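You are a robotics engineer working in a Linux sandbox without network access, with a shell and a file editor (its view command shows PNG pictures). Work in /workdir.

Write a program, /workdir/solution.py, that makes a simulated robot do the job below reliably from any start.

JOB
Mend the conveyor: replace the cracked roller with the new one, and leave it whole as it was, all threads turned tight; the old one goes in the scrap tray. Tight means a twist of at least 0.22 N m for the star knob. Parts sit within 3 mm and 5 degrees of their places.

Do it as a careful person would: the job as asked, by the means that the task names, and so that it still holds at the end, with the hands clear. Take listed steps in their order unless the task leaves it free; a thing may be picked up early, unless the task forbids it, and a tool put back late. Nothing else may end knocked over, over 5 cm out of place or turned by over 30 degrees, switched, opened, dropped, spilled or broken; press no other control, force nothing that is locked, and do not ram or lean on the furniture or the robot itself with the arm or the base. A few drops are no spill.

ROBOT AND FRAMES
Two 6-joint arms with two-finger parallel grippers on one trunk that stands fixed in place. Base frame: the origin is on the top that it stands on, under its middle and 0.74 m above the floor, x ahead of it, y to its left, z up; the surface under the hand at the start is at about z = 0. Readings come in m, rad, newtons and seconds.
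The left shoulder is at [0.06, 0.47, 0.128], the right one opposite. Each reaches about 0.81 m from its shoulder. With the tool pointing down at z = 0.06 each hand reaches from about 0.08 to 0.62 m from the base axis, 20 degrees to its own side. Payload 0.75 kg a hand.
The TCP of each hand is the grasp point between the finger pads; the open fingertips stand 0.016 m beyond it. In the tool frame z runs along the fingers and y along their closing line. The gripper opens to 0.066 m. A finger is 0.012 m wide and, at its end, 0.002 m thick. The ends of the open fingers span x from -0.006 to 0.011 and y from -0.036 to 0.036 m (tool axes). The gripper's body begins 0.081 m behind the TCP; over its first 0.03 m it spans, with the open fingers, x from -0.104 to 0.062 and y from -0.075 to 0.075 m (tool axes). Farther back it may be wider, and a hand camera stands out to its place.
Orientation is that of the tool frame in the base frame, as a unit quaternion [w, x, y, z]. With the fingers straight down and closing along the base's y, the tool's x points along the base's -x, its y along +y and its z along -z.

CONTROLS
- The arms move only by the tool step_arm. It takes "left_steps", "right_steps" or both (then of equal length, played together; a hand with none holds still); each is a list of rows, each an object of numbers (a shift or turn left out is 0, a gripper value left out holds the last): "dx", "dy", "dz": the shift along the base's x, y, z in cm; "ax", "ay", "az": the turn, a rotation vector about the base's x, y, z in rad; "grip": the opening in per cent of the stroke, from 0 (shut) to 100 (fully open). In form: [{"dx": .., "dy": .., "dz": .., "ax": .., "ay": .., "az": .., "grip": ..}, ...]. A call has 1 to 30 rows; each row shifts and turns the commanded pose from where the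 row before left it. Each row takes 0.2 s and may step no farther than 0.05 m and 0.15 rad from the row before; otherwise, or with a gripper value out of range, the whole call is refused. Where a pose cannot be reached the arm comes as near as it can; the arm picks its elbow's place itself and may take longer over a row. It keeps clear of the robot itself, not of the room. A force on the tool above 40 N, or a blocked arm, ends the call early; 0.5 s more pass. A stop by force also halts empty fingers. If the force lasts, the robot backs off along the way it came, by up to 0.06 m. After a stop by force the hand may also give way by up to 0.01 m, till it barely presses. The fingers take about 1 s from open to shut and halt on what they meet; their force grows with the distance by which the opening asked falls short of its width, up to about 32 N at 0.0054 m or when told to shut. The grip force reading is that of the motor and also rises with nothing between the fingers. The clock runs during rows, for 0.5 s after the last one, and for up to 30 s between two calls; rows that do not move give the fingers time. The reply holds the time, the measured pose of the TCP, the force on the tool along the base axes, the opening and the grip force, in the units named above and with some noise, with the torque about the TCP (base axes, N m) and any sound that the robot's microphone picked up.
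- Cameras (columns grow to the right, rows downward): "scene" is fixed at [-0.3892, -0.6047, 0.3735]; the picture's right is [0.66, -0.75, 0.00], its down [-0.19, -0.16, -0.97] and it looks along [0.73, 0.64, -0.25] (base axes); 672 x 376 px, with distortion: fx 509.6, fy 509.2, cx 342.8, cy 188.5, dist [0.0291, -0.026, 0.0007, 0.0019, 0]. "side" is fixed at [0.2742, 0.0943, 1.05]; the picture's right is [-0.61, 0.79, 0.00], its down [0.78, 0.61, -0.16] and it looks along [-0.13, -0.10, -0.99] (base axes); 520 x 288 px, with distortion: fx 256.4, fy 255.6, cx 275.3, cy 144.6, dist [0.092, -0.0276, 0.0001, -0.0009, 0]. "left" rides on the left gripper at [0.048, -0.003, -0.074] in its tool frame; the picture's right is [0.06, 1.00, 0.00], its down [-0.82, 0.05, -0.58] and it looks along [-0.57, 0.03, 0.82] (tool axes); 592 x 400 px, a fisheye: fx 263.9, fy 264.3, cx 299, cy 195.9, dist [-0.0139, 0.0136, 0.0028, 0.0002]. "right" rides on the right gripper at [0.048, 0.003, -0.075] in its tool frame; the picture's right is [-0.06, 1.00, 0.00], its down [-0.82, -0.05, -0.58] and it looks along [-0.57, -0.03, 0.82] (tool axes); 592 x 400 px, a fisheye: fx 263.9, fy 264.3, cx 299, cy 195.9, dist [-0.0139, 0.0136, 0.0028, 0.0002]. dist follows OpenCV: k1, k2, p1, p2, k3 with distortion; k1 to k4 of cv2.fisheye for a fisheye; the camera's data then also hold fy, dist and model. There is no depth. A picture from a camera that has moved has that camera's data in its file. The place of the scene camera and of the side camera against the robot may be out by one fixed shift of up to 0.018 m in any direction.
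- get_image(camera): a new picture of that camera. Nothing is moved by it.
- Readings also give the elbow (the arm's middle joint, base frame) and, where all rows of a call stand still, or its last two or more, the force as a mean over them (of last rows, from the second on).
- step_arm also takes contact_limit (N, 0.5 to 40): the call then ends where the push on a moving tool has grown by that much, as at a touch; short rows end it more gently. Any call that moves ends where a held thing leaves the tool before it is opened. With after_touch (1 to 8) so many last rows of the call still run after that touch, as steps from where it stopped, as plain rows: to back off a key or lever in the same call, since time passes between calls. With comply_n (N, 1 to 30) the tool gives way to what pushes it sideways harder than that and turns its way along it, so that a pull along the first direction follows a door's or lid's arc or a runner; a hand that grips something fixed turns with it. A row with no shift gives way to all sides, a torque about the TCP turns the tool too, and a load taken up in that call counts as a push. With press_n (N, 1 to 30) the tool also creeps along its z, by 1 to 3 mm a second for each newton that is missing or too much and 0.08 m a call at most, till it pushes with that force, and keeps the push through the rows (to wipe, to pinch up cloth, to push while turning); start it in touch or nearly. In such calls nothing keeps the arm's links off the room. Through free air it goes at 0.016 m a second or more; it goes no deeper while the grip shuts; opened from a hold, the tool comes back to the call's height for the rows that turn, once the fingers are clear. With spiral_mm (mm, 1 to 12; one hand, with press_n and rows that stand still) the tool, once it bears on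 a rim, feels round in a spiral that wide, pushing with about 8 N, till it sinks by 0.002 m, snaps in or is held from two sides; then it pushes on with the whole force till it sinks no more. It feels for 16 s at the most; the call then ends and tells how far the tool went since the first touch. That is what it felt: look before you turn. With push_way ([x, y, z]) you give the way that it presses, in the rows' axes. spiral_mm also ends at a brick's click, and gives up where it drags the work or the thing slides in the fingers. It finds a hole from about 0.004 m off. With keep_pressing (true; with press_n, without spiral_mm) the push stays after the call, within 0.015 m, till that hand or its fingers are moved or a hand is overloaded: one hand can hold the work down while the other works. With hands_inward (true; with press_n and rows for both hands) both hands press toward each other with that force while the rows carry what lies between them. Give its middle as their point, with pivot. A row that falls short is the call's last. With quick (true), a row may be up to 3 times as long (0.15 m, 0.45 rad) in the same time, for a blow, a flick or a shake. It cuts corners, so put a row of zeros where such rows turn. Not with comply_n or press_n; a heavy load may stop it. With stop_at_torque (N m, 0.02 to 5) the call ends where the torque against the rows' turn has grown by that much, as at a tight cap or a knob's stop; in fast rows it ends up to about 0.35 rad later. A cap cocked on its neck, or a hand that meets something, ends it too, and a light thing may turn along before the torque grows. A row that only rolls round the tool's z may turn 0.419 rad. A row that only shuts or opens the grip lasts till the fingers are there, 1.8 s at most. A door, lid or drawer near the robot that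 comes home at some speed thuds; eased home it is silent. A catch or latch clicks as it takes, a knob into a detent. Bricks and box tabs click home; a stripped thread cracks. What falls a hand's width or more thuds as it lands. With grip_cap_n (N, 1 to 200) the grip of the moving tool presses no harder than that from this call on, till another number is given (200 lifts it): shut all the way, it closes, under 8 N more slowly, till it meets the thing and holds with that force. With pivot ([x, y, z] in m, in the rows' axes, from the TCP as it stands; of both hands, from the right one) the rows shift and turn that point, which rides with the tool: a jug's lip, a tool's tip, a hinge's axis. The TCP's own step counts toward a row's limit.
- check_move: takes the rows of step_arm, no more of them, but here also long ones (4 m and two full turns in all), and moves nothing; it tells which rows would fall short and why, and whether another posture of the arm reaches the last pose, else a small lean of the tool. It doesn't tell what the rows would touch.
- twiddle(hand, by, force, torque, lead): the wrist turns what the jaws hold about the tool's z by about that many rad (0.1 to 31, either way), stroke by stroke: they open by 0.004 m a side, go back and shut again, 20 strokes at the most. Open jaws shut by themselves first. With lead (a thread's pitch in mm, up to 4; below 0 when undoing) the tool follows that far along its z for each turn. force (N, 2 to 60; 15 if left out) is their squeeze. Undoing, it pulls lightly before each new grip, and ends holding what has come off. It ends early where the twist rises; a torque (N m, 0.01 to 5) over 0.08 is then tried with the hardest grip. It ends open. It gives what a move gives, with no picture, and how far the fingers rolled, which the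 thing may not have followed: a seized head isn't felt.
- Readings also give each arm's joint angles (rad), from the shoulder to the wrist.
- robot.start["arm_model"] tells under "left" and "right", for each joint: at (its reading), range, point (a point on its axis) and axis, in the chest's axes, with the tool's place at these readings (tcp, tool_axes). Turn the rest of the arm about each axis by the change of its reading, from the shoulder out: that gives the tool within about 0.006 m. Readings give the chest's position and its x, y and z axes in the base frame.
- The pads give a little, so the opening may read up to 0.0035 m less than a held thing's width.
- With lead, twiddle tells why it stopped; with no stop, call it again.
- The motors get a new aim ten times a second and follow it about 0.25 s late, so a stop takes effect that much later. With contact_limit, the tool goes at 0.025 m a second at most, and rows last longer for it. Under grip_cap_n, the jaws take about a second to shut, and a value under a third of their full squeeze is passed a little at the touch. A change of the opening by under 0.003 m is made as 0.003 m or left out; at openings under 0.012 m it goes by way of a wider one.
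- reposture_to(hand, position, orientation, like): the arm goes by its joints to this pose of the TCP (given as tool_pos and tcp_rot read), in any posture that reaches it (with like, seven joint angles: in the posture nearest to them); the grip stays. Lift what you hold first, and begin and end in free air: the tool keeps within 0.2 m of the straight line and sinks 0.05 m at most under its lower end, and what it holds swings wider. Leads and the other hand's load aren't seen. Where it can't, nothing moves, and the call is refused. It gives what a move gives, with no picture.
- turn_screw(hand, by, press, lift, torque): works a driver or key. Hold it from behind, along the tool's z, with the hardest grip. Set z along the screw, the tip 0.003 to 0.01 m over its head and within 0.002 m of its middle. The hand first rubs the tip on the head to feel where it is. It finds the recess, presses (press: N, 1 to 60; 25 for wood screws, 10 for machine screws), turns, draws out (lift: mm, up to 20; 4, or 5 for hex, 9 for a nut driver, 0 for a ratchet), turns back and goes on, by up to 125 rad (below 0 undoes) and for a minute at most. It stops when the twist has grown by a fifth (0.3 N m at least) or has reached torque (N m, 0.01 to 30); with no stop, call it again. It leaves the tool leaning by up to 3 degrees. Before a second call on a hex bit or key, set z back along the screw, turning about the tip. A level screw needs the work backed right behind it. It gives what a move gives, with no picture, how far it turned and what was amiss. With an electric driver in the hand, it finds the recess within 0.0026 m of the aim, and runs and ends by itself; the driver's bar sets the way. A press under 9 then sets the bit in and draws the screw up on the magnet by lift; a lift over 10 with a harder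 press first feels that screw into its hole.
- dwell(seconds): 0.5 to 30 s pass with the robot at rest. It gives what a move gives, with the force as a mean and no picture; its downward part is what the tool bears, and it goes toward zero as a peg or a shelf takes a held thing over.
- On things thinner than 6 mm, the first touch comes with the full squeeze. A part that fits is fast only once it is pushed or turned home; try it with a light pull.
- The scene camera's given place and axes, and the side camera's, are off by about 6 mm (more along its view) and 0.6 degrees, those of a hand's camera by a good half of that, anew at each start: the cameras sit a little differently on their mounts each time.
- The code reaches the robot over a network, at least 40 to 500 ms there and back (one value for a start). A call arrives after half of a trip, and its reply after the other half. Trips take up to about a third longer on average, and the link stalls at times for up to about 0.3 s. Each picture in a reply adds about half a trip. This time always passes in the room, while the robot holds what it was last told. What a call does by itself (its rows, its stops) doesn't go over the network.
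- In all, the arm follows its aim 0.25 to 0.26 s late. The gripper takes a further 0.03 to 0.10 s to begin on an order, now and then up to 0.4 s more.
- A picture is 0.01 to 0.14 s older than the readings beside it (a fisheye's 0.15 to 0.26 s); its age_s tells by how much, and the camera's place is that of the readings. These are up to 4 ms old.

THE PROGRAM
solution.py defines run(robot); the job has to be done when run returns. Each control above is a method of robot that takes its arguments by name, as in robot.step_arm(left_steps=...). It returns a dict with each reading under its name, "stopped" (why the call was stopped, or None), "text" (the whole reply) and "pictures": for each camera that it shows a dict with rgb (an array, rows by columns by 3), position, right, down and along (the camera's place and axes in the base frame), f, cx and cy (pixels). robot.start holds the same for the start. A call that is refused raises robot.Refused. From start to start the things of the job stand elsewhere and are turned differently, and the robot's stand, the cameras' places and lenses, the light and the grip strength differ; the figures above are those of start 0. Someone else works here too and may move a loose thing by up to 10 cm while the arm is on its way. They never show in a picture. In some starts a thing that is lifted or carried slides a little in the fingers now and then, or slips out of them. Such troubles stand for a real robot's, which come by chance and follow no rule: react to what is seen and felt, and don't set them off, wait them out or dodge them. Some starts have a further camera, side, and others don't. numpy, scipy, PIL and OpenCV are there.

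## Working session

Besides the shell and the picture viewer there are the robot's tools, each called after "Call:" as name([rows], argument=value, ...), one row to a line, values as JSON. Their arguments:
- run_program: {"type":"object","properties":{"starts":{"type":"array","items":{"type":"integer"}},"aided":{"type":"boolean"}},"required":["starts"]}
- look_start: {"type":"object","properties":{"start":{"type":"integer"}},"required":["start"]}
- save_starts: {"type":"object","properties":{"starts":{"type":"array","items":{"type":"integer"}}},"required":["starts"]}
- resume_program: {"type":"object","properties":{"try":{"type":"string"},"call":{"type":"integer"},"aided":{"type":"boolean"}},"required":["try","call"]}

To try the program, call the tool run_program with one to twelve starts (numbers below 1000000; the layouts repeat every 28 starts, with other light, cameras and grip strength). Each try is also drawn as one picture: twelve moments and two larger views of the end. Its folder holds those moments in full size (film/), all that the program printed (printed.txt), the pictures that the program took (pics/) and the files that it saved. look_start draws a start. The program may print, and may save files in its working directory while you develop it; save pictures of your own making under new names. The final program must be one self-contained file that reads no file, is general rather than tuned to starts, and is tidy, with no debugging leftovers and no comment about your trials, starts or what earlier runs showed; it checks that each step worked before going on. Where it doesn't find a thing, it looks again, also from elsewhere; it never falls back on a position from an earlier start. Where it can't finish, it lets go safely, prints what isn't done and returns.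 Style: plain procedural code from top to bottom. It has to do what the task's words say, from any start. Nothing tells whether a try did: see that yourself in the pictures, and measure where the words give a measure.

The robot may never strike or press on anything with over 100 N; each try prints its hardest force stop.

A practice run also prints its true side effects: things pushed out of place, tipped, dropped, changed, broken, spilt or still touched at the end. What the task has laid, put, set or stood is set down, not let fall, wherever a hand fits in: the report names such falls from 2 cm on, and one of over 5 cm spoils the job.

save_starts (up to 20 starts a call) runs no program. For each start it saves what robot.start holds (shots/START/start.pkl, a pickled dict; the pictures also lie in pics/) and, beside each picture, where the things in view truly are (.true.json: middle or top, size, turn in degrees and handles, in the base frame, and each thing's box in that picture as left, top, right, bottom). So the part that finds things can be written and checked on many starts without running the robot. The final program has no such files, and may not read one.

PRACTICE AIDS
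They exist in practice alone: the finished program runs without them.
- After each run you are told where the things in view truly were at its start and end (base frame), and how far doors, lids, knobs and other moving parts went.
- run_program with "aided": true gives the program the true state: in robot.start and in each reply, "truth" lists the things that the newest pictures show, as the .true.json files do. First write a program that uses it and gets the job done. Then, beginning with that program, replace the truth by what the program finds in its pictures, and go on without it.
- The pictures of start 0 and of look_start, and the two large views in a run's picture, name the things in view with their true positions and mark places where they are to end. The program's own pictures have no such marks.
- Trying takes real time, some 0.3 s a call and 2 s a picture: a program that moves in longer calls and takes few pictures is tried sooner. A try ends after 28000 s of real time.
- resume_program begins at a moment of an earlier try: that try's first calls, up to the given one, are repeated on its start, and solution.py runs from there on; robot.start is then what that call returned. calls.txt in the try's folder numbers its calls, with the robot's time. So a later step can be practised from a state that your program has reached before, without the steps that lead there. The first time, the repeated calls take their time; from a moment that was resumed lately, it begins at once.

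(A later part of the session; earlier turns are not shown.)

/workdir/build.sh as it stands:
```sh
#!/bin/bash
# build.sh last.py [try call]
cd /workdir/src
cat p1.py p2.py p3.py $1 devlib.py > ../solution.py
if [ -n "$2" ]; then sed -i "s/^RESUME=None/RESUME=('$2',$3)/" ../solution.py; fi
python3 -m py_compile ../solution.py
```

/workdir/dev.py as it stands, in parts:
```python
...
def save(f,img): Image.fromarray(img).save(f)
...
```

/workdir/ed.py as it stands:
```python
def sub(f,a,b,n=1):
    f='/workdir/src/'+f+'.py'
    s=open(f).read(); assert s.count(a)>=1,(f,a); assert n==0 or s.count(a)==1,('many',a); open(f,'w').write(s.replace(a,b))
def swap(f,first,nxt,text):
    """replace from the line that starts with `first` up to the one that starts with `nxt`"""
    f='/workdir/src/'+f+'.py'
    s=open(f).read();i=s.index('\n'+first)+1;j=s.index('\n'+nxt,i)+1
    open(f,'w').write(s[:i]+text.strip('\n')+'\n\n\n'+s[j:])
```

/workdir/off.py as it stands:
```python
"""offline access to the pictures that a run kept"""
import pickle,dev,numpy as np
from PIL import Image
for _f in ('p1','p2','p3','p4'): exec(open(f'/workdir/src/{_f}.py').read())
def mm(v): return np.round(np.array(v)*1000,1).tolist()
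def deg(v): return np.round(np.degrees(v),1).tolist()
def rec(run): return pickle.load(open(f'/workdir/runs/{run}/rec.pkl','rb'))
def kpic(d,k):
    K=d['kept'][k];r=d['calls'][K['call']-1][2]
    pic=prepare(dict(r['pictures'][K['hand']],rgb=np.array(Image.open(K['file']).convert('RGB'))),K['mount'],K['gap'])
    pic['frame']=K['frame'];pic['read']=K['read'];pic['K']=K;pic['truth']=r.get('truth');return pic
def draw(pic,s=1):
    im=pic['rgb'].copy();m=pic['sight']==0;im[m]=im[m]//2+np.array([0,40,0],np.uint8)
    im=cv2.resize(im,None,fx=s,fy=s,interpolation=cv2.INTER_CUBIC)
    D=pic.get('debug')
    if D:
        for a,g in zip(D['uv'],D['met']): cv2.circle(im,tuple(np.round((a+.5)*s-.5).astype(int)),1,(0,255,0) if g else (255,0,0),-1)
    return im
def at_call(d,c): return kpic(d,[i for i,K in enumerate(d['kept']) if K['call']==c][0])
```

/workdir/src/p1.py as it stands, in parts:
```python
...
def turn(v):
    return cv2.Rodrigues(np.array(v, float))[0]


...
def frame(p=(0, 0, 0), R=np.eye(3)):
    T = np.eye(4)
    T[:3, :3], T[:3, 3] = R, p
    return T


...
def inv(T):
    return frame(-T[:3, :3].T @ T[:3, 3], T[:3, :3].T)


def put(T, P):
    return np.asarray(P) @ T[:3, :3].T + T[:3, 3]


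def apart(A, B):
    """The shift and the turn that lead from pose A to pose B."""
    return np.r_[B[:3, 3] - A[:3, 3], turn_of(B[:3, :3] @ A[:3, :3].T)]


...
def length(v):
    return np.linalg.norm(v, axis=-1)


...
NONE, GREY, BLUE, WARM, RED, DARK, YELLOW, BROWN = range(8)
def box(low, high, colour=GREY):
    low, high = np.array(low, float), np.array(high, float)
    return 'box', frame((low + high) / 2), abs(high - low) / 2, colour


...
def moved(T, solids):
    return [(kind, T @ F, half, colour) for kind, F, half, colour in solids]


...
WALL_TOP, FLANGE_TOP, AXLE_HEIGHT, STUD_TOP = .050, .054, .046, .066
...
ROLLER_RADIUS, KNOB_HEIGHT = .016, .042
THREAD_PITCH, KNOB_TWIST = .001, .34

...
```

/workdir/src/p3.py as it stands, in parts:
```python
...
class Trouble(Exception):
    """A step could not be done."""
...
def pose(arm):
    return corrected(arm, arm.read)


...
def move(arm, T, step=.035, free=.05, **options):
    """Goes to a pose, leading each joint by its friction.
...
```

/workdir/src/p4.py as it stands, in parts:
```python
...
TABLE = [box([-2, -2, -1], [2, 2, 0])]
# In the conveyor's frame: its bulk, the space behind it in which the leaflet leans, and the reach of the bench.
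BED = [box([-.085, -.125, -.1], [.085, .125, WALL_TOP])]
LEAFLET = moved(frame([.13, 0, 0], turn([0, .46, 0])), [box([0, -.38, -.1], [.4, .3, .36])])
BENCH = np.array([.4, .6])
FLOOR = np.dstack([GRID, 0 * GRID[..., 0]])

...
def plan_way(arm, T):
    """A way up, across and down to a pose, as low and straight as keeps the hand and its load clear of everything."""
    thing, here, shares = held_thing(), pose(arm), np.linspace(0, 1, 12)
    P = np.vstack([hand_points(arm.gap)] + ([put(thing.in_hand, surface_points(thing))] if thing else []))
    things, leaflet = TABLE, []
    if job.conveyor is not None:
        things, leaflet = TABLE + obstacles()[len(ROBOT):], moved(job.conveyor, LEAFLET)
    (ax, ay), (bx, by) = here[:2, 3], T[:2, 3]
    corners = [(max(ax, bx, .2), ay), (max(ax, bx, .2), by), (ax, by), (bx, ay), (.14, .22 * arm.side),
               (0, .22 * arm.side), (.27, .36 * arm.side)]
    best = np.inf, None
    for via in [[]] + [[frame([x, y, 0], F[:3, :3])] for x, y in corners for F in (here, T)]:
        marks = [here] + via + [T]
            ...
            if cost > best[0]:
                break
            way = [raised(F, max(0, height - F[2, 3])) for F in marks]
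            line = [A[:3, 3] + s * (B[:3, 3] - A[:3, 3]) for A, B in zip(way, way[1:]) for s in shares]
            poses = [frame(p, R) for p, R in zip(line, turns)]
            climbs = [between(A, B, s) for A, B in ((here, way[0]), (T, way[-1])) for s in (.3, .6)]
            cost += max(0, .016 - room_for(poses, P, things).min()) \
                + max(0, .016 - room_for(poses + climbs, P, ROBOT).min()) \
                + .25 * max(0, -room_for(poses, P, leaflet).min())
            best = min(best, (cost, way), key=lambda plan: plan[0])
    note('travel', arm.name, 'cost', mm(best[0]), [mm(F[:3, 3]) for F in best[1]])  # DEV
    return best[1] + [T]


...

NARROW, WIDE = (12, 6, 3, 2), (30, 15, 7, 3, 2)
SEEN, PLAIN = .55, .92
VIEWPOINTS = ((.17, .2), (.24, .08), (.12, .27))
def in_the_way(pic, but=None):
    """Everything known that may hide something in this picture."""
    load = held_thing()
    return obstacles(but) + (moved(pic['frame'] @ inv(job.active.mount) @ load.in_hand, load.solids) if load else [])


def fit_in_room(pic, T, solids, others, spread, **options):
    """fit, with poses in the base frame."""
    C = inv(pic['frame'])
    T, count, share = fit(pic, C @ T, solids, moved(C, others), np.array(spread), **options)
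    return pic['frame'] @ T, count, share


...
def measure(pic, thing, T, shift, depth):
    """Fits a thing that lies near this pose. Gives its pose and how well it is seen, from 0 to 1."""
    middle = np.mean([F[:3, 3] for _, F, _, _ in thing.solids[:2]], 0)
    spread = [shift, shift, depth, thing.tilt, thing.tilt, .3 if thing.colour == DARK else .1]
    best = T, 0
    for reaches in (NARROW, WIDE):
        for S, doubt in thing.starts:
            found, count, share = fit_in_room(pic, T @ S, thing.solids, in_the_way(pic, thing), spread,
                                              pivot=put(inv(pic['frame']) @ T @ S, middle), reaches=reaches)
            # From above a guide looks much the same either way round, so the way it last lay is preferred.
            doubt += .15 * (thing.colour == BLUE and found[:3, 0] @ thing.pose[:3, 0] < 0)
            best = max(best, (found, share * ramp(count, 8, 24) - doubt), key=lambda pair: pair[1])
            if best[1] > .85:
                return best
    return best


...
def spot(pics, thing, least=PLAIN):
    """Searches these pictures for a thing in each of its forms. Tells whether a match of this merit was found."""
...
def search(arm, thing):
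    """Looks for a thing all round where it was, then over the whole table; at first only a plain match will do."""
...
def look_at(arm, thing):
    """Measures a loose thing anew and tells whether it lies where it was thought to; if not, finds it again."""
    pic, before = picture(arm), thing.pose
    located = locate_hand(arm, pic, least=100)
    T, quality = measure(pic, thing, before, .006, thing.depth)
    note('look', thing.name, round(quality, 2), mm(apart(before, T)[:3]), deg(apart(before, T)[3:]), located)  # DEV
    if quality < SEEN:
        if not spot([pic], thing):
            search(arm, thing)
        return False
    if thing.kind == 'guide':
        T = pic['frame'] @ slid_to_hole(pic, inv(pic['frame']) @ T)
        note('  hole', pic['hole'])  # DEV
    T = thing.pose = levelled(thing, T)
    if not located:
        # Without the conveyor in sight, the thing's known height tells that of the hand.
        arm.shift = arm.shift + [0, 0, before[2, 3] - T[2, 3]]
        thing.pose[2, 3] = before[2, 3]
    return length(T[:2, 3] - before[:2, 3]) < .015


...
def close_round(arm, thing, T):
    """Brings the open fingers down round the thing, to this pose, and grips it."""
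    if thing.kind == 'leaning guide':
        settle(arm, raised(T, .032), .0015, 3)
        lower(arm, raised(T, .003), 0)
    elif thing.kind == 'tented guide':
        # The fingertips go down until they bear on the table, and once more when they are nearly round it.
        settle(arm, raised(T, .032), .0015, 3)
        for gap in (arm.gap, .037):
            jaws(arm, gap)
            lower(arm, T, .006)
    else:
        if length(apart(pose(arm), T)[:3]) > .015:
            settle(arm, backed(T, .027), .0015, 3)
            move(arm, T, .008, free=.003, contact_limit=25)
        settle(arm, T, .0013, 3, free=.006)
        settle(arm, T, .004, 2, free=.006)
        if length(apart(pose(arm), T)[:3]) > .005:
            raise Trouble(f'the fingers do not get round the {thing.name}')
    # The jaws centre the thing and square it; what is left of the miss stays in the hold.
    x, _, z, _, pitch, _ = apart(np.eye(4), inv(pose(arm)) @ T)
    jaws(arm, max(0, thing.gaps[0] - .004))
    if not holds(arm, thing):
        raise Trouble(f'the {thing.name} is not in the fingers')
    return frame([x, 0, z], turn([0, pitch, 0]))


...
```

View /workdir/v/k1.png

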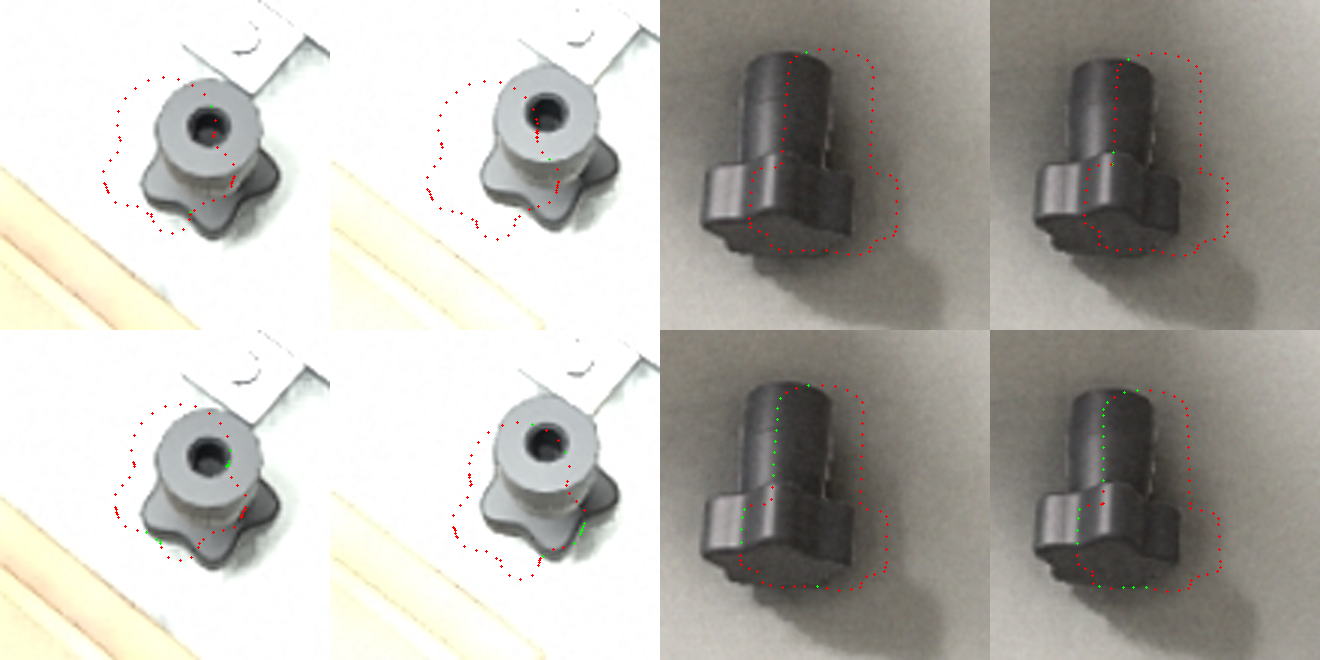

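```bash
cd /workdir && python3 - <<'E'
from ed import *
sub('p4','''    best = T, 0
    for reaches in (NARROW, WIDE):
        for S, doubt in thing.starts:
            found, count, share = fit_in_room(pic, T @ S, thing.solids, in_the_way(pic, thing), spread,
                                              pivot=put(inv(pic['frame']) @ T @ S, middle), reaches=reaches)
''','''    best, tries = (T, 0), [(T, NARROW), (T, WIDE)]
    if thing.colour == DARK and thing.state != 'seated':
        # A highlight or a shadow can hold the fit off to one side, so it is also begun from all round.
        tries += [(frame(turn([0, 0, a])[0] * .007) @ T, FINE) for a in np.arange(6) * np.pi / 3]
    for start, reaches in tries:
        for S, doubt in thing.starts if start is T else thing.starts[:2]:
            found, count, share = fit_in_room(pic, start @ S, thing.solids, in_the_way(pic, thing), spread,
                                              pivot=put(inv(pic['frame']) @ start @ S, middle), reaches=reaches)
''')
sub('p4','NARROW, WIDE = (12, 6, 3, 2), (30, 15, 7, 3, 2)','FINE, NARROW, WIDE = (7, 5, 3, 2), (12, 6, 3, 2), (30, 15, 7, 3, 2)')
E
sed -i "s/^V={.*/V={'now':variant(0,-2,0),'open5':variant(0,-2,5)}/" k4.py; time python3 k4.py
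```

```text
now [0.38 0.58 0.81 0.87] 7
open5 [0.36 0.53 0.8  0.86] 8
045_start14 161 upturned knob [0.58, 0.61]
045_start15 234 fallen knob [0.0, 0.0]
045_start15 337 upturned knob [0.39, 0.37]
045_start15 350 upturned knob [0.46, 0.47]
045_start15 356 upturned knob [0.06, 0.06]
045_start15 362 upturned knob [0.13, 0.49]
045_start15 368 upturned knob [0.33, 0.33]
045_start17 157 fallen knob [0.85, 0.22]
045_start20 195 fallen knob [0.48, 0.48]
045_start20 285 fallen knob [0.58, 0.6]
045_start20 337 fallen knob [0.61, 0.56]
real	0m43.387s
user	0m43.389s
sys	0m0.188s
```

```bash
cd /workdir && python3 - <<'E'
from ed import *
sub('p1','THREAD_PITCH, KNOB_TWIST = .001, .34','''THREAD_PITCH = .001
# The twist that is to be read: the 0.22 N m asked for, the wrist's own friction and a margin.
KNOB_TWIST = .4''')
sub('p4','''    if quality < SEEN:
        if not spot([pic], thing):
            search(arm, thing)
        return False
''','''    if quality < SEEN:
        if spot([pic], thing):
            return False
        # Gloss may hide part of a knob's outline, so a fair match will do where there is no better one.
        if thing.colour != DARK or quality < FAIR:
            search(arm, thing)
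            return False
        thing.state = 'loose'
''')
sub('p4','SEEN, PLAIN = .55, .92','FAIR, SEEN, PLAIN = .45, .55, .92')
sub('p4','''# In the conveyor's frame: its bulk, the space behind it in which the leaflet leans, and the reach of the bench.
BED = [box([-.085, -.125, -.1], [.085, .125, WALL_TOP])]
LEAFLET = moved(frame([.13, 0, 0], turn([0, .46, 0])), [box([0, -.38, -.1], [.4, .3, .36])])
BENCH = np.array([.4, .6])
''','''# In the conveyor's frame: its bulk, the reach of the bench, and the space to keep out of: behind the conveyor, where
# the leaflet leans, and beyond the bench's ends.
BED = [box([-.085, -.125, -.1], [.085, .125, WALL_TOP])]
BENCH = np.array([.4, .6])
SHUNNED = moved(frame([.13, 0, 0], turn([0, .46, 0])), [box([0, -.38, -.1], [.4, .3, .36])]) \\
    + [box([-1, s * .66, 0], [1, s, 1]) for s in (-1, 1)]
''')
s=open('src/p4.py').read().replace('LEAFLET','SHUNNED').replace('things, leaflet =','things, shunned =').replace('P, leaflet)','P, shunned)');open('src/p4.py','w').write(s)
sub('p4','''            move(arm, T, .008, free=.003, contact_limit=25)
''','''            if move(arm, T, .008, free=.003, contact_limit=25) and length(apart(pose(arm), T)[:3]) > .006:
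                raise Trouble(f'the fingers meet something at the {thing.name}')
''')
E
grep -n "leaflet\|SHUNNED" src/p4.py | cut -c1-160; sed -i 's/SEED=5/SEED=5/' src/x11.py; ./build.sh "p4.py x11.py"
```

```text
104:# the leaflet leans, and beyond the bench's ends.
107:SHUNNED = moved(frame([.13, 0, 0], turn([0, .46, 0])), [box([0, -.38, -.1], [.4, .3, .36])]) \
189:        - 3 * np.minimum(room_for(poses, P, moved(job.conveyor, SHUNNED)), 0) \
205:        things, shunned = TABLE + obstacles()[len(ROBOT):], moved(job.conveyor, SHUNNED)
404:    # The parts are also printed on the leaflet, so in its place only a very good match counts.
405:    printed = merit < 1.05 and clearance(T[:3, 3], moved(job.conveyor, SHUNNED)) < -.025
857:    solids = obstacles(thing) + moved(job.conveyor, SHUNNED) + [s for t in reserved for s in moved(t.place, t.solids)]
```

Call:
run_program(starts=[20,15,14,21,22,23,24,25], aided=true)

```text
start 20: the program crashed; ended at 705 s after 213 calls; force stops 0; side effects: none; picture: runs/048_start20/film.png
truly, at the start (base frame, m): yellow roller middle [0.18, 0.12, 0.046], turned -90.0 degrees; yellow roller middle [0.18, 0.06, 0.046], turned -90.0 degrees; new roller middle [0.186, -0.28, 0.016], turned -65.0 degrees; yellow roller middle [0.18, -0.06, 0.046], turned -90.0 degrees; side guide middle [0.25, 0.03, 0.063], turned -90.0 degrees; side guide middle [0.11, 0.03, 0.063], turned 90.0 degrees; star knob middle [0.252, 0.029, 0.075], turned -90.0 degrees; star knob middle [0.108, 0.029, 0.075], turned -90.0 degrees; cracked roller middle [0.18, 0.0, 0.046], turned -90.0 degrees; scrap top [0.343, 0.298, 0.004], turned -62.0 degrees; leaflet middle [0.444, -0.074, 0.133], turned -75.0 degrees; scrap tray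 middle [0.343, 0.298, 0.018], turned -62.0 degrees
truly, at the end (base frame, m): yellow roller middle [0.18, 0.12, 0.046], turned -90.0 degrees; yellow roller middle [0.18, 0.06, 0.045], turned -90.0 degrees; new roller middle [0.186, -0.28, 0.016], turned -65.0 degrees; yellow roller middle [0.18, -0.06, 0.046], turned -90.0 degrees; side guide middle [0.25, 0.03, 0.063], turned -90.0 degrees; side guide middle [0.11, 0.03, 0.063], turned 90.0 degrees; star knob middle [0.252, 0.029, 0.075], turned -90.0 degrees; star knob middle [0.141, 0.082, 0.059], turned -174.0 degrees; cracked roller middle [0.18, 0.0, 0.046], turned -90.0 degrees; scrap top [0.343, 0.298, 0.004], turned -62.0 degrees; scrap tray middle [0.343, 0.298, 0.018], turned -62.0 degrees; leaflet middle [0.444, -0.074, 0.133], turned -75.0 degrees
real 1394 cpu 503 pics 26
Traceback (most recent call last):
  File "solution.py", line 1945, in run
    try: _run(r)
         ~~~~^^^
  File "solution.py", line 1896, in run
    try: persist(cycle(k),t)
         ~~~~~~~^^^^^^^^^^^^
  File "solution.py", line 1875, in persist
    return step(thing)
  File "solution.py", line 1869, in step
    grasp(arm,t);lay_aside(arm,t);note('RECOVERED',t.name)
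    ~~~~~^^^^^^^
  File "solution.py", line 1437, in grasp
    reach_over(arm, thing)
    ~~~~~~~~~~^^^^^^^^^^^^
  File "solution.py", line 1387, in reach_over
    travel(arm, backed(plan_hold(arm, thing), .085))
    ~~~~~~^^^^^^^^^^^^^^^^^^^^^^^^^^^^^^^^^^^^^^^^^^
  File "solution.py", line 897, in travel
    sync(arm)
    ~~~~^^^^^
  File "solution.py", line 546, in sync
    take_readings(job.robot.reposture_to(
                  ~~~~~~~~~~~~~~~~~~~~~~^
  File "solution.py", line 1925, in call
    assert _time.time()-s.t0<CAP,'time cap'
           ^^^^^^^^^^^^^^^^^^^^^
AssertionError: time cap

start 15: the program ran to its end; ended at 651 s after 327 calls; force stops 0; side effects: none; picture: runs/048_start15/film.png
truly, at the start (base frame, m): yellow roller middle [0.28, 0.07, 0.046], turned -90.0 degrees; yellow roller middle [0.28, 0.01, 0.046], turned -90.0 degrees; new roller middle [0.251, -0.319, 0.016], turned 75.0 degrees; yellow roller middle [0.28, -0.11, 0.046], turned -90.0 degrees; side guide middle [0.35, -0.02, 0.063], turned -90.0 degrees; side guide middle [0.21, -0.02, 0.063], turned 90.0 degrees; star knob middle [0.352, -0.021, 0.075], turned -90.0 degrees; star knob middle [0.208, -0.021, 0.075], turned -90.0 degrees; cracked roller middle [0.28, -0.05, 0.046], turned -90.0 degrees; scrap top [0.31, 0.311, 0.004], turned -56.0 degrees; leaflet middle [0.547, -0.048, 0.133], turned -91.0 degrees; scrap tray middle [0.31, 0.311, 0.018], turned -56.0 degrees
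truly, at the end (base frame, m): yellow roller middle [0.28, 0.07, 0.046], turned -90.0 degrees; yellow roller middle [0.28, 0.01, 0.046], turned -90.0 degrees; new roller middle [0.251, -0.319, 0.016], turned 75.0 degrees; yellow roller middle [0.28, -0.11, 0.046], turned -90.0 degrees; side guide middle [0.35, -0.02, 0.063], turned -90.0 degrees; side guide middle [0.21, -0.02, 0.063], turned 90.0 degrees; star knob middle [0.321, -0.458, 0.021], turned -142.0 degrees; star knob middle [-0.009, -0.201, 0.014], turned -160.0 degrees; cracked roller middle [0.28, -0.05, 0.046], turned -90.0 degrees; scrap top [0.31, 0.311, 0.004], turned -56.0 degrees; scrap tray middle [0.31, 0.311, 0.018], turned -56.0 degrees; leaflet middle [0.547, -0.048, 0.133], turned -91.0 degrees
real 1002 cpu 129 pics 31

start 14: the program ran to its end; ended at 688 s after 392 calls; force stops 0; side effects: none; picture: runs/048_start14/film.png
truly, at the start (base frame, m): yellow roller middle [0.23, 0.12, 0.046], turned -90.0 degrees; yellow roller middle [0.23, 0.06, 0.046], turned -90.0 degrees; new roller middle [0.282, -0.156, 0.016], turned 78.0 degrees; yellow roller middle [0.23, -0.06, 0.046], turned -90.0 degrees; side guide middle [0.3, 0.03, 0.063], turned -90.0 degrees; side guide middle [0.16, 0.03, 0.063], turned 90.0 degrees; star knob middle [0.302, 0.029, 0.075], turned -90.0 degrees; star knob middle [0.158, 0.029, 0.075], turned -90.0 degrees; cracked roller middle [0.23, 0.0, 0.046], turned -90.0 degrees; scrap top [0.399, 0.3, 0.004], turned -60.0 degrees; leaflet middle [0.504, -0.056, 0.133], turned -93.0 degrees; scrap tray middle [0.399, 0.3, 0.018], turned -60.0 degrees
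truly, at the end (base frame, m): yellow roller middle [0.23, 0.12, 0.046], turned -90.0 degrees; yellow roller middle [0.23, 0.06, 0.046], turned -90.0 degrees; new roller middle [0.282, -0.156, 0.016], turned 78.0 degrees; yellow roller middle [0.23, -0.06, 0.046], turned -90.0 degrees; side guide middle [0.3, 0.03, 0.063], turned -90.0 degrees; side guide middle [0.16, 0.03, 0.063], turned 90.0 degrees; star knob middle [0.303, 0.03, 0.081], turned -11.0 degrees; star knob middle [-0.09, 0.191, 0.021], turned 144.0 degrees; cracked roller middle [0.23, 0.0, 0.046], turned -90.0 degrees; scrap top [0.399, 0.3, 0.004], turned -60.0 degrees; scrap tray middle [0.399, 0.3, 0.018], turned -60.0 degrees; leaflet middle [0.504, -0.056, 0.133], turned -93.0 degrees
real 1062 cpu 81 pics 34

start 21: the program ran to its end; ended at 610 s after 344 calls; force stops 0; side effects: none; picture: runs/048_start21/film.png
truly, at the start (base frame, m): yellow roller middle [0.18, -0.03, 0.046], turned -90.0 degrees; yellow roller middle [0.18, -0.09, 0.046], turned -90.0 degrees; new roller middle [0.132, -0.273, 0.016], turned -107.0 degrees; yellow roller middle [0.18, -0.21, 0.046], turned -90.0 degrees; side guide middle [0.25, -0.12, 0.063], turned -90.0 degrees; side guide middle [0.11, -0.12, 0.063], turned 90.0 degrees; star knob middle [0.252, -0.121, 0.075], turned -90.0 degrees; star knob middle [0.108, -0.121, 0.075], turned -90.0 degrees; cracked roller middle [0.18, -0.15, 0.046], turned -90.0 degrees; scrap top [0.269, 0.1, 0.004], turned -93.0 degrees; leaflet middle [0.471, -0.157, 0.133], turned -94.0 degrees
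truly, at the end (base frame, m): yellow roller middle [0.18, -0.03, 0.046], turned -90.0 degrees; yellow roller middle [0.18, -0.09, 0.046], turned -90.0 degrees; new roller middle [0.132, -0.273, 0.016], turned -107.0 degrees; yellow roller middle [0.18, -0.21, 0.046], turned -90.0 degrees; side guide middle [0.25, -0.12, 0.063], turned -90.0 degrees; side guide middle [0.11, -0.12, 0.063], turned 90.0 degrees; star knob middle [-0.149, -0.166, 0.021], turned 73.0 degrees; star knob middle [0.29, -0.591, 0.021], turned 1.0 degrees; cracked roller middle [0.18, -0.15, 0.046], turned -90.0 degrees; scrap top [0.269, 0.1, 0.004], turned -93.0 degrees; leaflet middle [0.471, -0.157, 0.133], turned -94.0 degrees; scrap tray middle [0.269, 0.1, 0.018], turned -93.0 degrees
real 987 cpu 104 pics 31

start 22: the program ran to its end; ended at 740 s after 335 calls; force stops 0; side effects: none; picture: runs/048_start22/film.png
truly, at the start (base frame, m): yellow roller middle [0.23, 0.12, 0.046], turned -90.0 degrees; yellow roller middle [0.23, 0.06, 0.046], turned -90.0 degrees; new roller middle [0.255, -0.327, 0.016], turned 111.0 degrees; yellow roller middle [0.23, -0.06, 0.046], turned -90.0 degrees; side guide middle [0.3, 0.03, 0.063], turned -90.0 degrees; side guide middle [0.16, 0.03, 0.063], turned 90.0 degrees; star knob middle [0.302, 0.029, 0.075], turned -90.0 degrees; star knob middle [0.158, 0.029, 0.075], turned -90.0 degrees; cracked roller middle [0.23, 0.0, 0.046], turned -90.0 degrees; scrap top [0.259, 0.354, 0.004], turned -65.0 degrees; leaflet middle [0.476, -0.06, 0.133], turned -93.0 degrees; scrap tray middle [0.259, 0.354, 0.018], turned -65.0 degrees
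truly, at the end (base frame, m): yellow roller middle [0.23, 0.12, 0.046], turned -90.0 degrees; yellow roller middle [0.23, 0.06, 0.046], turned -90.0 degrees; new roller middle [0.255, -0.327, 0.016], turned 111.0 degrees; yellow roller middle [0.23, -0.06, 0.046], turned -90.0 degrees; side guide middle [0.3, 0.03, 0.063], turned -90.0 degrees; side guide middle [0.16, 0.03, 0.063], turned 90.0 degrees; star knob middle [0.302, 0.029, 0.075], turned -90.0 degrees; star knob middle [0.065, 0.011, 0.021], turned -177.0 degrees; cracked roller middle [0.23, 0.0, 0.046], turned -90.0 degrees; scrap top [0.259, 0.354, 0.004], turned -65.0 degrees; scrap tray middle [0.259, 0.354, 0.018], turned -65.0 degrees; leaflet middle [0.476, -0.06, 0.133], turned -93.0 degrees
real 1235 cpu 265 pics 38

start 23: the program ran to its end; ended at 826 s after 482 calls; force stops 0; side effects: none; picture: runs/048_start23/film.png
truly, at the start (base frame, m): yellow roller middle [0.18, 0.07, 0.046], turned -90.0 degrees; yellow roller middle [0.18, 0.01, 0.046], turned -90.0 degrees; new roller middle [0.004, -0.199, 0.016], turned 69.0 degrees; yellow roller middle [0.18, -0.11, 0.046], turned -90.0 degrees; side guide middle [0.25, -0.02, 0.063], turned -90.0 degrees; side guide middle [0.11, -0.02, 0.063], turned 90.0 degrees; star knob middle [0.252, -0.021, 0.075], turned -90.0 degrees; star knob middle [0.108, -0.021, 0.075], turned -90.0 degrees; cracked roller middle [0.18, -0.05, 0.046], turned -90.0 degrees; scrap top [0.137, 0.241, 0.004], turned -59.0 degrees; leaflet middle [0.45, -0.063, 0.133], turned -90.0 degrees; scrap tray middle [0.137, 0.241, 0.018], turned -59.0 degrees
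truly, at the end (base frame, m): yellow roller middle [0.18, 0.07, 0.046], turned -90.0 degrees; yellow roller middle [0.18, 0.01, 0.046], turned -90.0 degrees; new roller middle [0.004, -0.199, 0.016], turned 69.0 degrees; yellow roller middle [0.18, -0.11, 0.046], turned -90.0 degrees; side guide middle [0.25, -0.02, 0.063], turned -90.0 degrees; side guide middle [0.11, -0.02, 0.063], turned 90.0 degrees; star knob middle [-0.037, -0.29, 0.021], turned 145.0 degrees; star knob middle [0.087, -0.252, 0.021], turned -144.0 degrees; cracked roller middle [0.18, -0.05, 0.046], turned -90.0 degrees; scrap top [0.137, 0.241, 0.004], turned -59.0 degrees; scrap tray middle [0.137, 0.241, 0.018], turned -59.0 degrees; leaflet middle [0.45, -0.063, 0.133], turned -90.0 degrees
real 1240 cpu 139 pics 50

start 24: the program crashed; ended at 739 s after 230 calls; force stops 0; side effects: none; picture: runs/048_start24/film.png
truly, at the start (base frame, m): yellow roller middle [0.33, 0.17, 0.046], turned -90.0 degrees; yellow roller middle [0.33, 0.11, 0.046], turned -90.0 degrees; new roller middle [0.164, -0.122, 0.016], turned 92.0 degrees; yellow roller middle [0.33, -0.01, 0.046], turned -90.0 degrees; side guide middle [0.4, 0.08, 0.063], turned -90.0 degrees; side guide middle [0.26, 0.08, 0.063], turned 90.0 degrees; star knob middle [0.402, 0.079, 0.075], turned -90.0 degrees; star knob middle [0.258, 0.079, 0.075], turned -90.0 degrees; cracked roller middle [0.33, 0.05, 0.046], turned -90.0 degrees; scrap top [0.377, 0.334, 0.004], turned -107.0 degrees; scrap tray middle [0.377, 0.334, 0.018], turned -107.0 degrees; leaflet middle [0.636, 0.076, 0.133], turned -86.0 degrees
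truly, at the end (base frame, m): yellow roller middle [0.33, 0.17, 0.046], turned -90.0 degrees; yellow roller middle [0.33, 0.11, 0.046], turned -90.0 degrees; new roller middle [0.164, -0.122, 0.016], turned 92.0 degrees; yellow roller middle [0.33, -0.01, 0.046], turned -90.0 degrees; side guide middle [0.4, 0.08, 0.063], turned -90.0 degrees; side guide middle [0.26, 0.08, 0.063], turned 90.0 degrees; star knob middle [0.402, 0.079, 0.075], turned -90.0 degrees; star knob middle [0.211, -0.069, 0.012], turned -180.0 degrees; cracked roller middle [0.33, 0.05, 0.046], turned -90.0 degrees; scrap top [0.377, 0.334, 0.004], turned -107.0 degrees; scrap tray middle [0.377, 0.334, 0.018], turned -107.0 degrees
real 1354 cpu 437 pics 32
Traceback (most recent call last):
  File "solution.py", line 1945, in run
    try: _run(r)
         ~~~~^^^
  File "solution.py", line 1896, in run
    try: persist(cycle(k),t)
         ~~~~~~~^^^^^^^^^^^^
  File "solution.py", line 1875, in persist
    return step(thing)
  File "solution.py", line 1869, in step
    grasp(arm,t);lay_aside(arm,t);note('RECOVERED',t.name)
    ~~~~~^^^^^^^
  File "solution.py", line 1437, in grasp
    reach_over(arm, thing)
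    ~~~~~~~~~~^^^^^^^^^^^^
  File "solution.py", line 1372, in reach_over
    use(arm)
    ~~~^^^^^
  File "solution.py", line 916, in use
    park(job.active)
    ~~~~^^^^^^^^^^^^
  File "solution.py", line 910, in park
    travel(arm, down([.34, .38 * arm.side, .27]))
    ~~~~~~^^^^^^^^^^^^^^^^^^^^^^^^^^^^^^^^^^^^^^^
  File "solution.py", line 901, in travel
    stopped = move(arm, F, .025 if held_thing() else .035)
  File "solution.py", line 612, in move
    stopped = play(arm, rows_to(arm, q + arm.sag + sense * arm.play, step) + [row(np.zeros(6))], **options)
  File "solution.py", line 554, in play
    reply = job.robot.step_arm(**{arm.name + '_steps': rows[first:first + 30]}, **options)
  File "solution.py", line 1925, in call
    assert _time.time()-s.t0<CAP,'time cap'
           ^^^^^^^^^^^^^^^^^^^^^
AssertionError: time cap

start 25: the program ran to its end; ended at 727 s after 358 calls; force stops 0; side effects: none; picture: runs/048_start25/film.png
truly, at the start (base frame, m): yellow roller middle [0.33, 0.07, 0.046], turned -90.0 degrees; yellow roller middle [0.33, 0.01, 0.046], turned -90.0 degrees; new roller middle [0.119, -0.168, 0.016], turned 13.0 degrees; yellow roller middle [0.33, -0.11, 0.046], turned -90.0 degrees; side guide middle [0.4, -0.02, 0.063], turned -90.0 degrees; side guide middle [0.26, -0.02, 0.063], turned 90.0 degrees; star knob middle [0.402, -0.021, 0.075], turned -90.0 degrees; star knob middle [0.258, -0.021, 0.075], turned -90.0 degrees; cracked roller middle [0.33, -0.05, 0.046], turned -90.0 degrees; scrap top [0.288, 0.217, 0.004], turned -64.0 degrees; scrap tray middle [0.288, 0.217, 0.018], turned -64.0 degrees; leaflet middle [0.559, -0.132, 0.133], turned -96.0 degrees
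truly, at the end (base frame, m): yellow roller middle [0.33, 0.07, 0.046], turned -90.0 degrees; yellow roller middle [0.33, 0.01, 0.046], turned -90.0 degrees; new roller middle [0.119, -0.168, 0.016], turned 13.0 degrees; yellow roller middle [0.33, -0.11, 0.046], turned -90.0 degrees; side guide middle [0.4, -0.02, 0.063], turned -90.0 degrees; side guide middle [0.26, -0.02, 0.063], turned 90.0 degrees; star knob middle [0.301, -0.453, 0.021], turned -72.0 degrees; star knob middle [0.28, -0.357, 0.021], turned 73.0 degrees; cracked roller middle [0.33, -0.05, 0.046], turned -90.0 degrees; scrap top [0.288, 0.217, 0.004], turned -64.0 degrees; scrap tray middle [0.288, 0.217, 0.018], turned -64.0 degrees; leaflet middle [0.559, -0.132, 0.133], turned -96.0 degrees
real 1053 cpu 80 pics 30
```

```bash
cd /workdir && for s in 20 24 22 15 14 21 23 25; do echo "== $s"; grep "INJECT\|TROUBLE\|FOUND\|RECOVERED\|BREAK\| look \|STOP" runs/048_start$s/o.txt | grep -v "torque\|twist" | cut -c1-190 | head -$([ $s = 20 -o $s = 24 -o $s = 22 ] && echo 40 || echo 0); grep -c INJECT runs/048_start$s/o.txt; grep "RECOVERED\|BREAK" runs/048_start$s/o.txt | cut -c1-70; done
```

```text
== 20
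53 83.9 BREAKAWAY as found 0.11 [np.float64(0.11), np.float64(0.09), np.float64(0.1), np.float64(0.06), np.float64(0.06), np.float64(0.05), np.float64(0.03), np.float64(0.06), np.float64(0.0
97 141.2 BREAKAWAY as tightened 0.35 [np.float64(0.12), np.float64(0.35), np.float64(0.33), np.float64(0.3), np.float64(0.29), np.float64(0.3), np.float64(0.22), np.float64(0.23), np.float64
145 234.9 INJECT drop near knob leg 1 of 3 [-57.5, 53.8, 108.6]
145 234.9 TROUBLE injected
151 242.6 FOUND near knob fallen knob loose [-35.6, 55.2, 49.9] [([0.252, 0.029, 0.075], 0), ([0.149, 0.082, 0.061], 135)]
155 281.5 look near knob 0.51 [-0.7, 1.7, 2.4] [0.0, 0.0, -10.5] True
159 312.2 look near knob 0.47 [3.8, -0.0, -2.4] [0.2, 0.1, -11.2] True
166 356.8 TROUBLE the near knob is not in the fingers
187 479.3 FOUND near knob fallen knob loose [-37.6, 58.3, 51.6] [([0.252, 0.029, 0.075], 0), ([0.141, 0.082, 0.059], 135)]
191 514.6 look near knob 0.49 [-1.5, -0.3, -0.5] [0.0, -0.0, 7.6] True
196 555.3 look near knob 0.1 [5.3, -5.5, -0.0] [-0.0, 0.0, 45.7] True
1
53 83.9 BREAKAWAY as found 0.11 [np.float64(0.11), np.float64(0.09), n
97 141.2 BREAKAWAY as tightened 0.35 [np.float64(0.12), np.float64(0.3
== 24
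53 93.6 BREAKAWAY as found 0.13 [np.float64(0.13), np.float64(0.11), np.float64(0.1), np.float64(0.09), np.float64(0.08), np.float64(0.08), np.float64(0.07), np.float64(0.06), np.float64(0.0
90 152.6 BREAKAWAY as tightened 0.31 [np.float64(0.22), np.float64(0.31), np.float64(0.25), np.float64(0.27), np.float64(0.25), np.float64(0.19), np.float64(0.18), np.float64(0.18), np.float
143 268.4 INJECT drop near knob leg 2 of 3 [-139.6, -89.6, 61.8]
143 268.4 TROUBLE injected
173 409.8 FOUND near knob knob loose [-314.2, -22.4, 0.0] [([0.402, 0.079, 0.075], 0), ([0.211, -0.069, 0.012], 82)]
180 458.0 look near knob 0 [0.0, 0.0, 0.0] [0.0, 0.0, 0.0] False
201 554.0 look near knob 0.42 [-3.6, 0.6, -2.0] [0.0, 0.0, 0.9] False
1
53 93.6 BREAKAWAY as found 0.13 [np.float64(0.13), np.float64(0.11), n
90 152.6 BREAKAWAY as tightened 0.31 [np.float64(0.22), np.float64(0.3
== 22
54 87.8 BREAKAWAY as found 0.12 [np.float64(0.12), np.float64(0.09), np.float64(0.06), np.float64(0.1), np.float64(0.05), np.float64(0.08), np.float64(0.08), np.float64(0.01), np.float64(0.0
97 146.8 BREAKAWAY as tightened 0.4 [np.float64(0.18), np.float64(0.36), np.float64(0.4), np.float64(0.32), np.float64(0.33), np.float64(0.28), np.float64(0.24), np.float64(0.28), np.float64
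139 237.0 INJECT drop near knob leg 1 of 3 [-55.5, 93.9, 107.4]
139 237.0 TROUBLE injected
169 383.3 FOUND near knob knob loose [-160.0, -27.4, 0.0] [([0.302, 0.029, 0.075], 0), ([0.065, 0.011, 0.021], 0)]
175 411.0 look near knob 0.96 [-5.0, 8.7, 2.4] [-0.1, -0.2, 1.1] True
181 418.5 look near knob 0.9 [-1.1, 0.9, 0.0] [-0.1, 0.0, -0.7] True
188 429.3 TROUBLE the fingers do not get round the near knob
194 437.1 FOUND near knob knob loose [-165.8, -18.7, 0.0] [([0.302, 0.029, 0.075], 0), ([0.065, 0.011, 0.021], 0)]
197 468.9 look near knob 0.96 [0.1, 0.8, 2.8] [-0.0, -0.1, 1.0] True
203 476.5 look near knob 0.96 [-0.8, 0.8, -0.0] [-0.0, -0.0, 0.0] True
212 490.0 TROUBLE the fingers do not get round the near knob
218 497.7 FOUND near knob knob loose [-166.2, -18.6, 0.0] [([0.302, 0.029, 0.075], 0), ([0.065, 0.011, 0.021], 0)]
221 523.7 look near knob 0.98 [0.3, 0.8, 3.2] [0.0, 0.0, 1.1] True
226 529.7 look near knob 0.92 [-0.7, 0.7, -0.7] [-0.0, -0.1, 0.1] True
233 538.7 TROUBLE the fingers do not get round the near knob
240 546.9 FOUND near knob knob loose [-165.9, -18.5, 0.0] [([0.302, 0.029, 0.075], 0), ([0.065, 0.011, 0.021], 0)]
243 555.1 look near knob 0.98 [0.1, 0.7, 3.1] [0.1, 0.1, 0.3] True
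249 562.0 look near knob 0.9 [-1.0, 0.6, -0.4] [-0.1, 0.0, 0.2] True
256 573.1 TROUBLE the fingers do not get round the near knob
262 581.3 FOUND near knob knob loose [-166.0, -18.5, 0.0] [([0.302, 0.029, 0.075], 0), ([0.065, 0.011, 0.021], 0)]
265 591.1 look near knob 0.96 [0.1, 0.7, 3.2] [-0.0, -0.0, 1.1] True
271 598.3 look near knob 0.87 [-0.7, 0.6, -0.9] [-0.1, -0.0, -0.0] True
278 607.4 TROUBLE the fingers do not get round the near knob
285 615.6 FOUND near knob knob loose [-166.0, -18.5, 0.0] [([0.302, 0.029, 0.075], 0), ([0.065, 0.011, 0.021], 0)]
290 636.1 look near knob 0.51 [3.4, 0.0, 2.7] [0.0, 0.3, 0.2] False
296 666.0 look near knob 0.92 [-3.9, 1.4, 2.3] [-0.1, -0.1, 0.3] True
305 677.5 TROUBLE the fingers do not get round the near knob
312 692.2 FOUND near knob knob loose [-166.0, -18.5, 0.0] [([0.302, 0.029, 0.075], 0), ([0.065, 0.011, 0.021], 0)]
316 710.0 look near knob 0.96 [0.1, 0.7, 3.2] [-0.0, -0.2, 1.1] True
322 717.0 look near knob 0.89 [-0.4, 1.0, -1.5] [-0.1, -0.2, -0.4] True
331 731.1 TROUBLE the fingers do not get round the near knob
331 731.1 NOT RECOVERED near knob the fingers do not get round the near knob [([65.4, -1.6, 75.0], 0), ([-171.0, -26.6, 21.0], 0)]
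1
54 87.8 BREAKAWAY as found 0.12 [np.float64(0.12), np.float64(0.09), n
97 146.8 BREAKAWAY as tightened 0.4 [np.float64(0.18), np.float64(0.36
331 731.1 NOT RECOVERED near knob the fingers do not get round the nea
== 15
2
50 85.3 BREAKAWAY as found 0.13 [np.float64(0.13), np.float64(0.07), n
93 146.9 BREAKAWAY as tightened 0.35 [np.float64(0.23), np.float64(0.2
209 436.8 RECOVERED near knob
325 647.5 RECOVERED far knob
== 14
3
55 89.1 BREAKAWAY as found 0.1 [np.float64(0.1), np.float64(0.03), np.
104 155.7 BREAKAWAY as tightened 0.35 [np.float64(0.17), np.float64(0.
225 384.4 RECOVERED near knob
390 683.2 RECOVERED near knob
== 21
2
51 76.4 BREAKAWAY as found 0.1 [np.float64(0.09), np.float64(0.04), np
92 127.5 BREAKAWAY as tightened 0.39 [np.float64(0.21), np.float64(0.2
199 335.2 RECOVERED near knob
342 605.0 RECOVERED far knob
== 23
4
48 73.9 BREAKAWAY as found 0.12 [np.float64(0.09), np.float64(0.09), n
90 127.6 BREAKAWAY as tightened 0.35 [np.float64(0.12), np.float64(0.3
222 377.0 RECOVERED near knob
302 524.2 RECOVERED far knob
349 593.2 RECOVERED near knob
479 819.7 RECOVERED far knob
== 25
2
50 94.9 BREAKAWAY as found 0.09 [np.float64(0.09), np.float64(0.07), n
94 166.7 BREAKAWAY as tightened 0.36 [np.float64(0.16), np.float64(0.3
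202 394.2 RECOVERED near knob
356 723.1 RECOVERED far knob
```

```bash
cd /workdir && grep " spot " runs/048_start24/o.txt | awk '{for(i=1;i<=NF;i++) if($i=="merit" && $(i+1)>0.7) print}' | cut -c1-150 | head -30; python3 - <<'E'
exec(open('/workdir/off.py').read())
ims=[]
for run,after,n in (('048_start24',143,3),('048_start20',145,3),('048_start22',170,3)):
    d=rec(run);ks=[i for i,K in enumerate(d['kept']) if K['call']>after][:n];print([d['kept'][k]['call'] for k in ks])
    ims.append(np.hstack([kpic(d,k)['rgb'] for k in ks]))
Image.fromarray(np.vstack(ims)).save('/workdir/v/k2.png')
E
```

```text
20 28.8 spot cradle cradle 0 0.97 0.95 merit 1.42 [332.9, -132.1, 4.0] -0.3
20 28.8 spot cradle cradle 0 0.97 0.94 merit 1.41 [330.9, -147.6, 3.7] 0.1
20 28.8 spot cradle cradle 0 0.96 0.91 merit 1.39 [333.5, -148.1, 0.4] 0.1
20 28.8 spot cradle cradle 0 0.96 0.91 merit 1.38 [334.5, -147.2, -1.0] 0.5
20 28.8 spot new roller roller 0 1.0 0.99 merit 1.44 [169.0, -120.3, 7.9] 2.0
20 28.8 spot new roller roller 0 0.96 0.99 merit 1.47 [167.8, -103.8, 15.4] 1.3
20 28.8 spot scrap tray tray 0 0.8 0.76 merit 1.12 [383.9, 338.5, -6.0] 72.8
20 28.8 spot scrap tray tray 0 0.77 0.82 merit 1.16 [384.9, 338.6, -7.7] 72.6
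20 28.8 spot scrap tray tray 0 0.73 0.84 merit 1.15 [371.8, 317.7, 8.5] 73.5
20 28.8 spot scrap tray tray 0 0.57 0.97 merit 1.2 [386.2, 348.8, -9.1] 73.2
20 28.8 spot scrap tray tray 0 0.55 0.7 merit 0.97 [360.6, 275.5, 1.0] 72.5
20 28.8 spot scrap tray tray 0 0.55 0.83 merit 1.04 [385.3, 338.9, -8.5] 72.7
156 341.0 spot near knob upturned knob 0 0.52 0.5 merit 0.74 [225.8, -58.0, 3.3] -5.4
164 367.7 spot near knob fallen knob 0 0.57 0.6 merit 0.87 [214.8, -62.1, -2.3] -101.4
164 367.7 spot near knob fallen knob 0 0.53 0.48 merit 0.74 [225.3, -51.3, 2.1] 81.1
173 409.8 spot near knob fallen knob 0 0.63 0.52 merit 0.82 [222.2, -67.0, 2.2] 84.8
173 409.8 spot near knob knob 0 0.61 0.68 merit 0.98 [212.9, -87.1, -0.0] 34.3
173 409.8 spot near knob fallen knob 0 0.6 0.51 merit 0.79 [15.5, 66.9, 1.9] -57.1
173 409.8 spot near knob upturned knob 0 0.6 0.48 merit 0.77 [231.8, -70.3, 2.1] 55.5
173 409.8 spot near knob upturned knob 0 0.5 0.74 merit 0.97 [14.8, 69.0, -3.8] 48.7
173 409.8 spot near knob knob 0 0.49 0.8 merit 1.04 [18.2, 58.2, -0.7] 8.6
173 409.8 spot near knob fallen knob 0 0.47 0.58 merit 0.78 [237.1, -68.0, -5.6] -90.8
173 409.8 spot near knob fallen knob 0 0.36 0.61 merit 0.79 [151.1, -403.4, -1.1] 123.8
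173 409.8 spot near knob knob 0 0.28 0.58 merit 0.72 [232.0, -106.3, 1.6] 18.3
173 409.8 spot near knob fallen knob 0.054 0.2 0.67 merit 0.77 [354.4, 10.3, 53.9] -1.7
187 489.0 spot near knob fallen knob 0 0.38 0.57 merit 0.75 [-92.3, 240.7, 2.1] 179.7
198 541.0 spot near knob fallen knob 0 0.31 0.8 merit 0.94 [210.9, -71.6, 2.9] -100.0
204 571.5 spot near knob fallen knob 0 0.53 0.44 merit 0.71 [225.5, -67.6, 0.6] -82.6
208 602.5 spot near knob upturned knob 0 0.56 0.47 merit 0.74 [216.4, -60.5, -0.6] 43.4
208 602.5 spot near knob knob 0 0.55 0.49 merit 0.76 [215.2, -60.7, -0.5] 54.9
[149, 153, 156]
[151, 155, 159]
[175, 181, 194]
```

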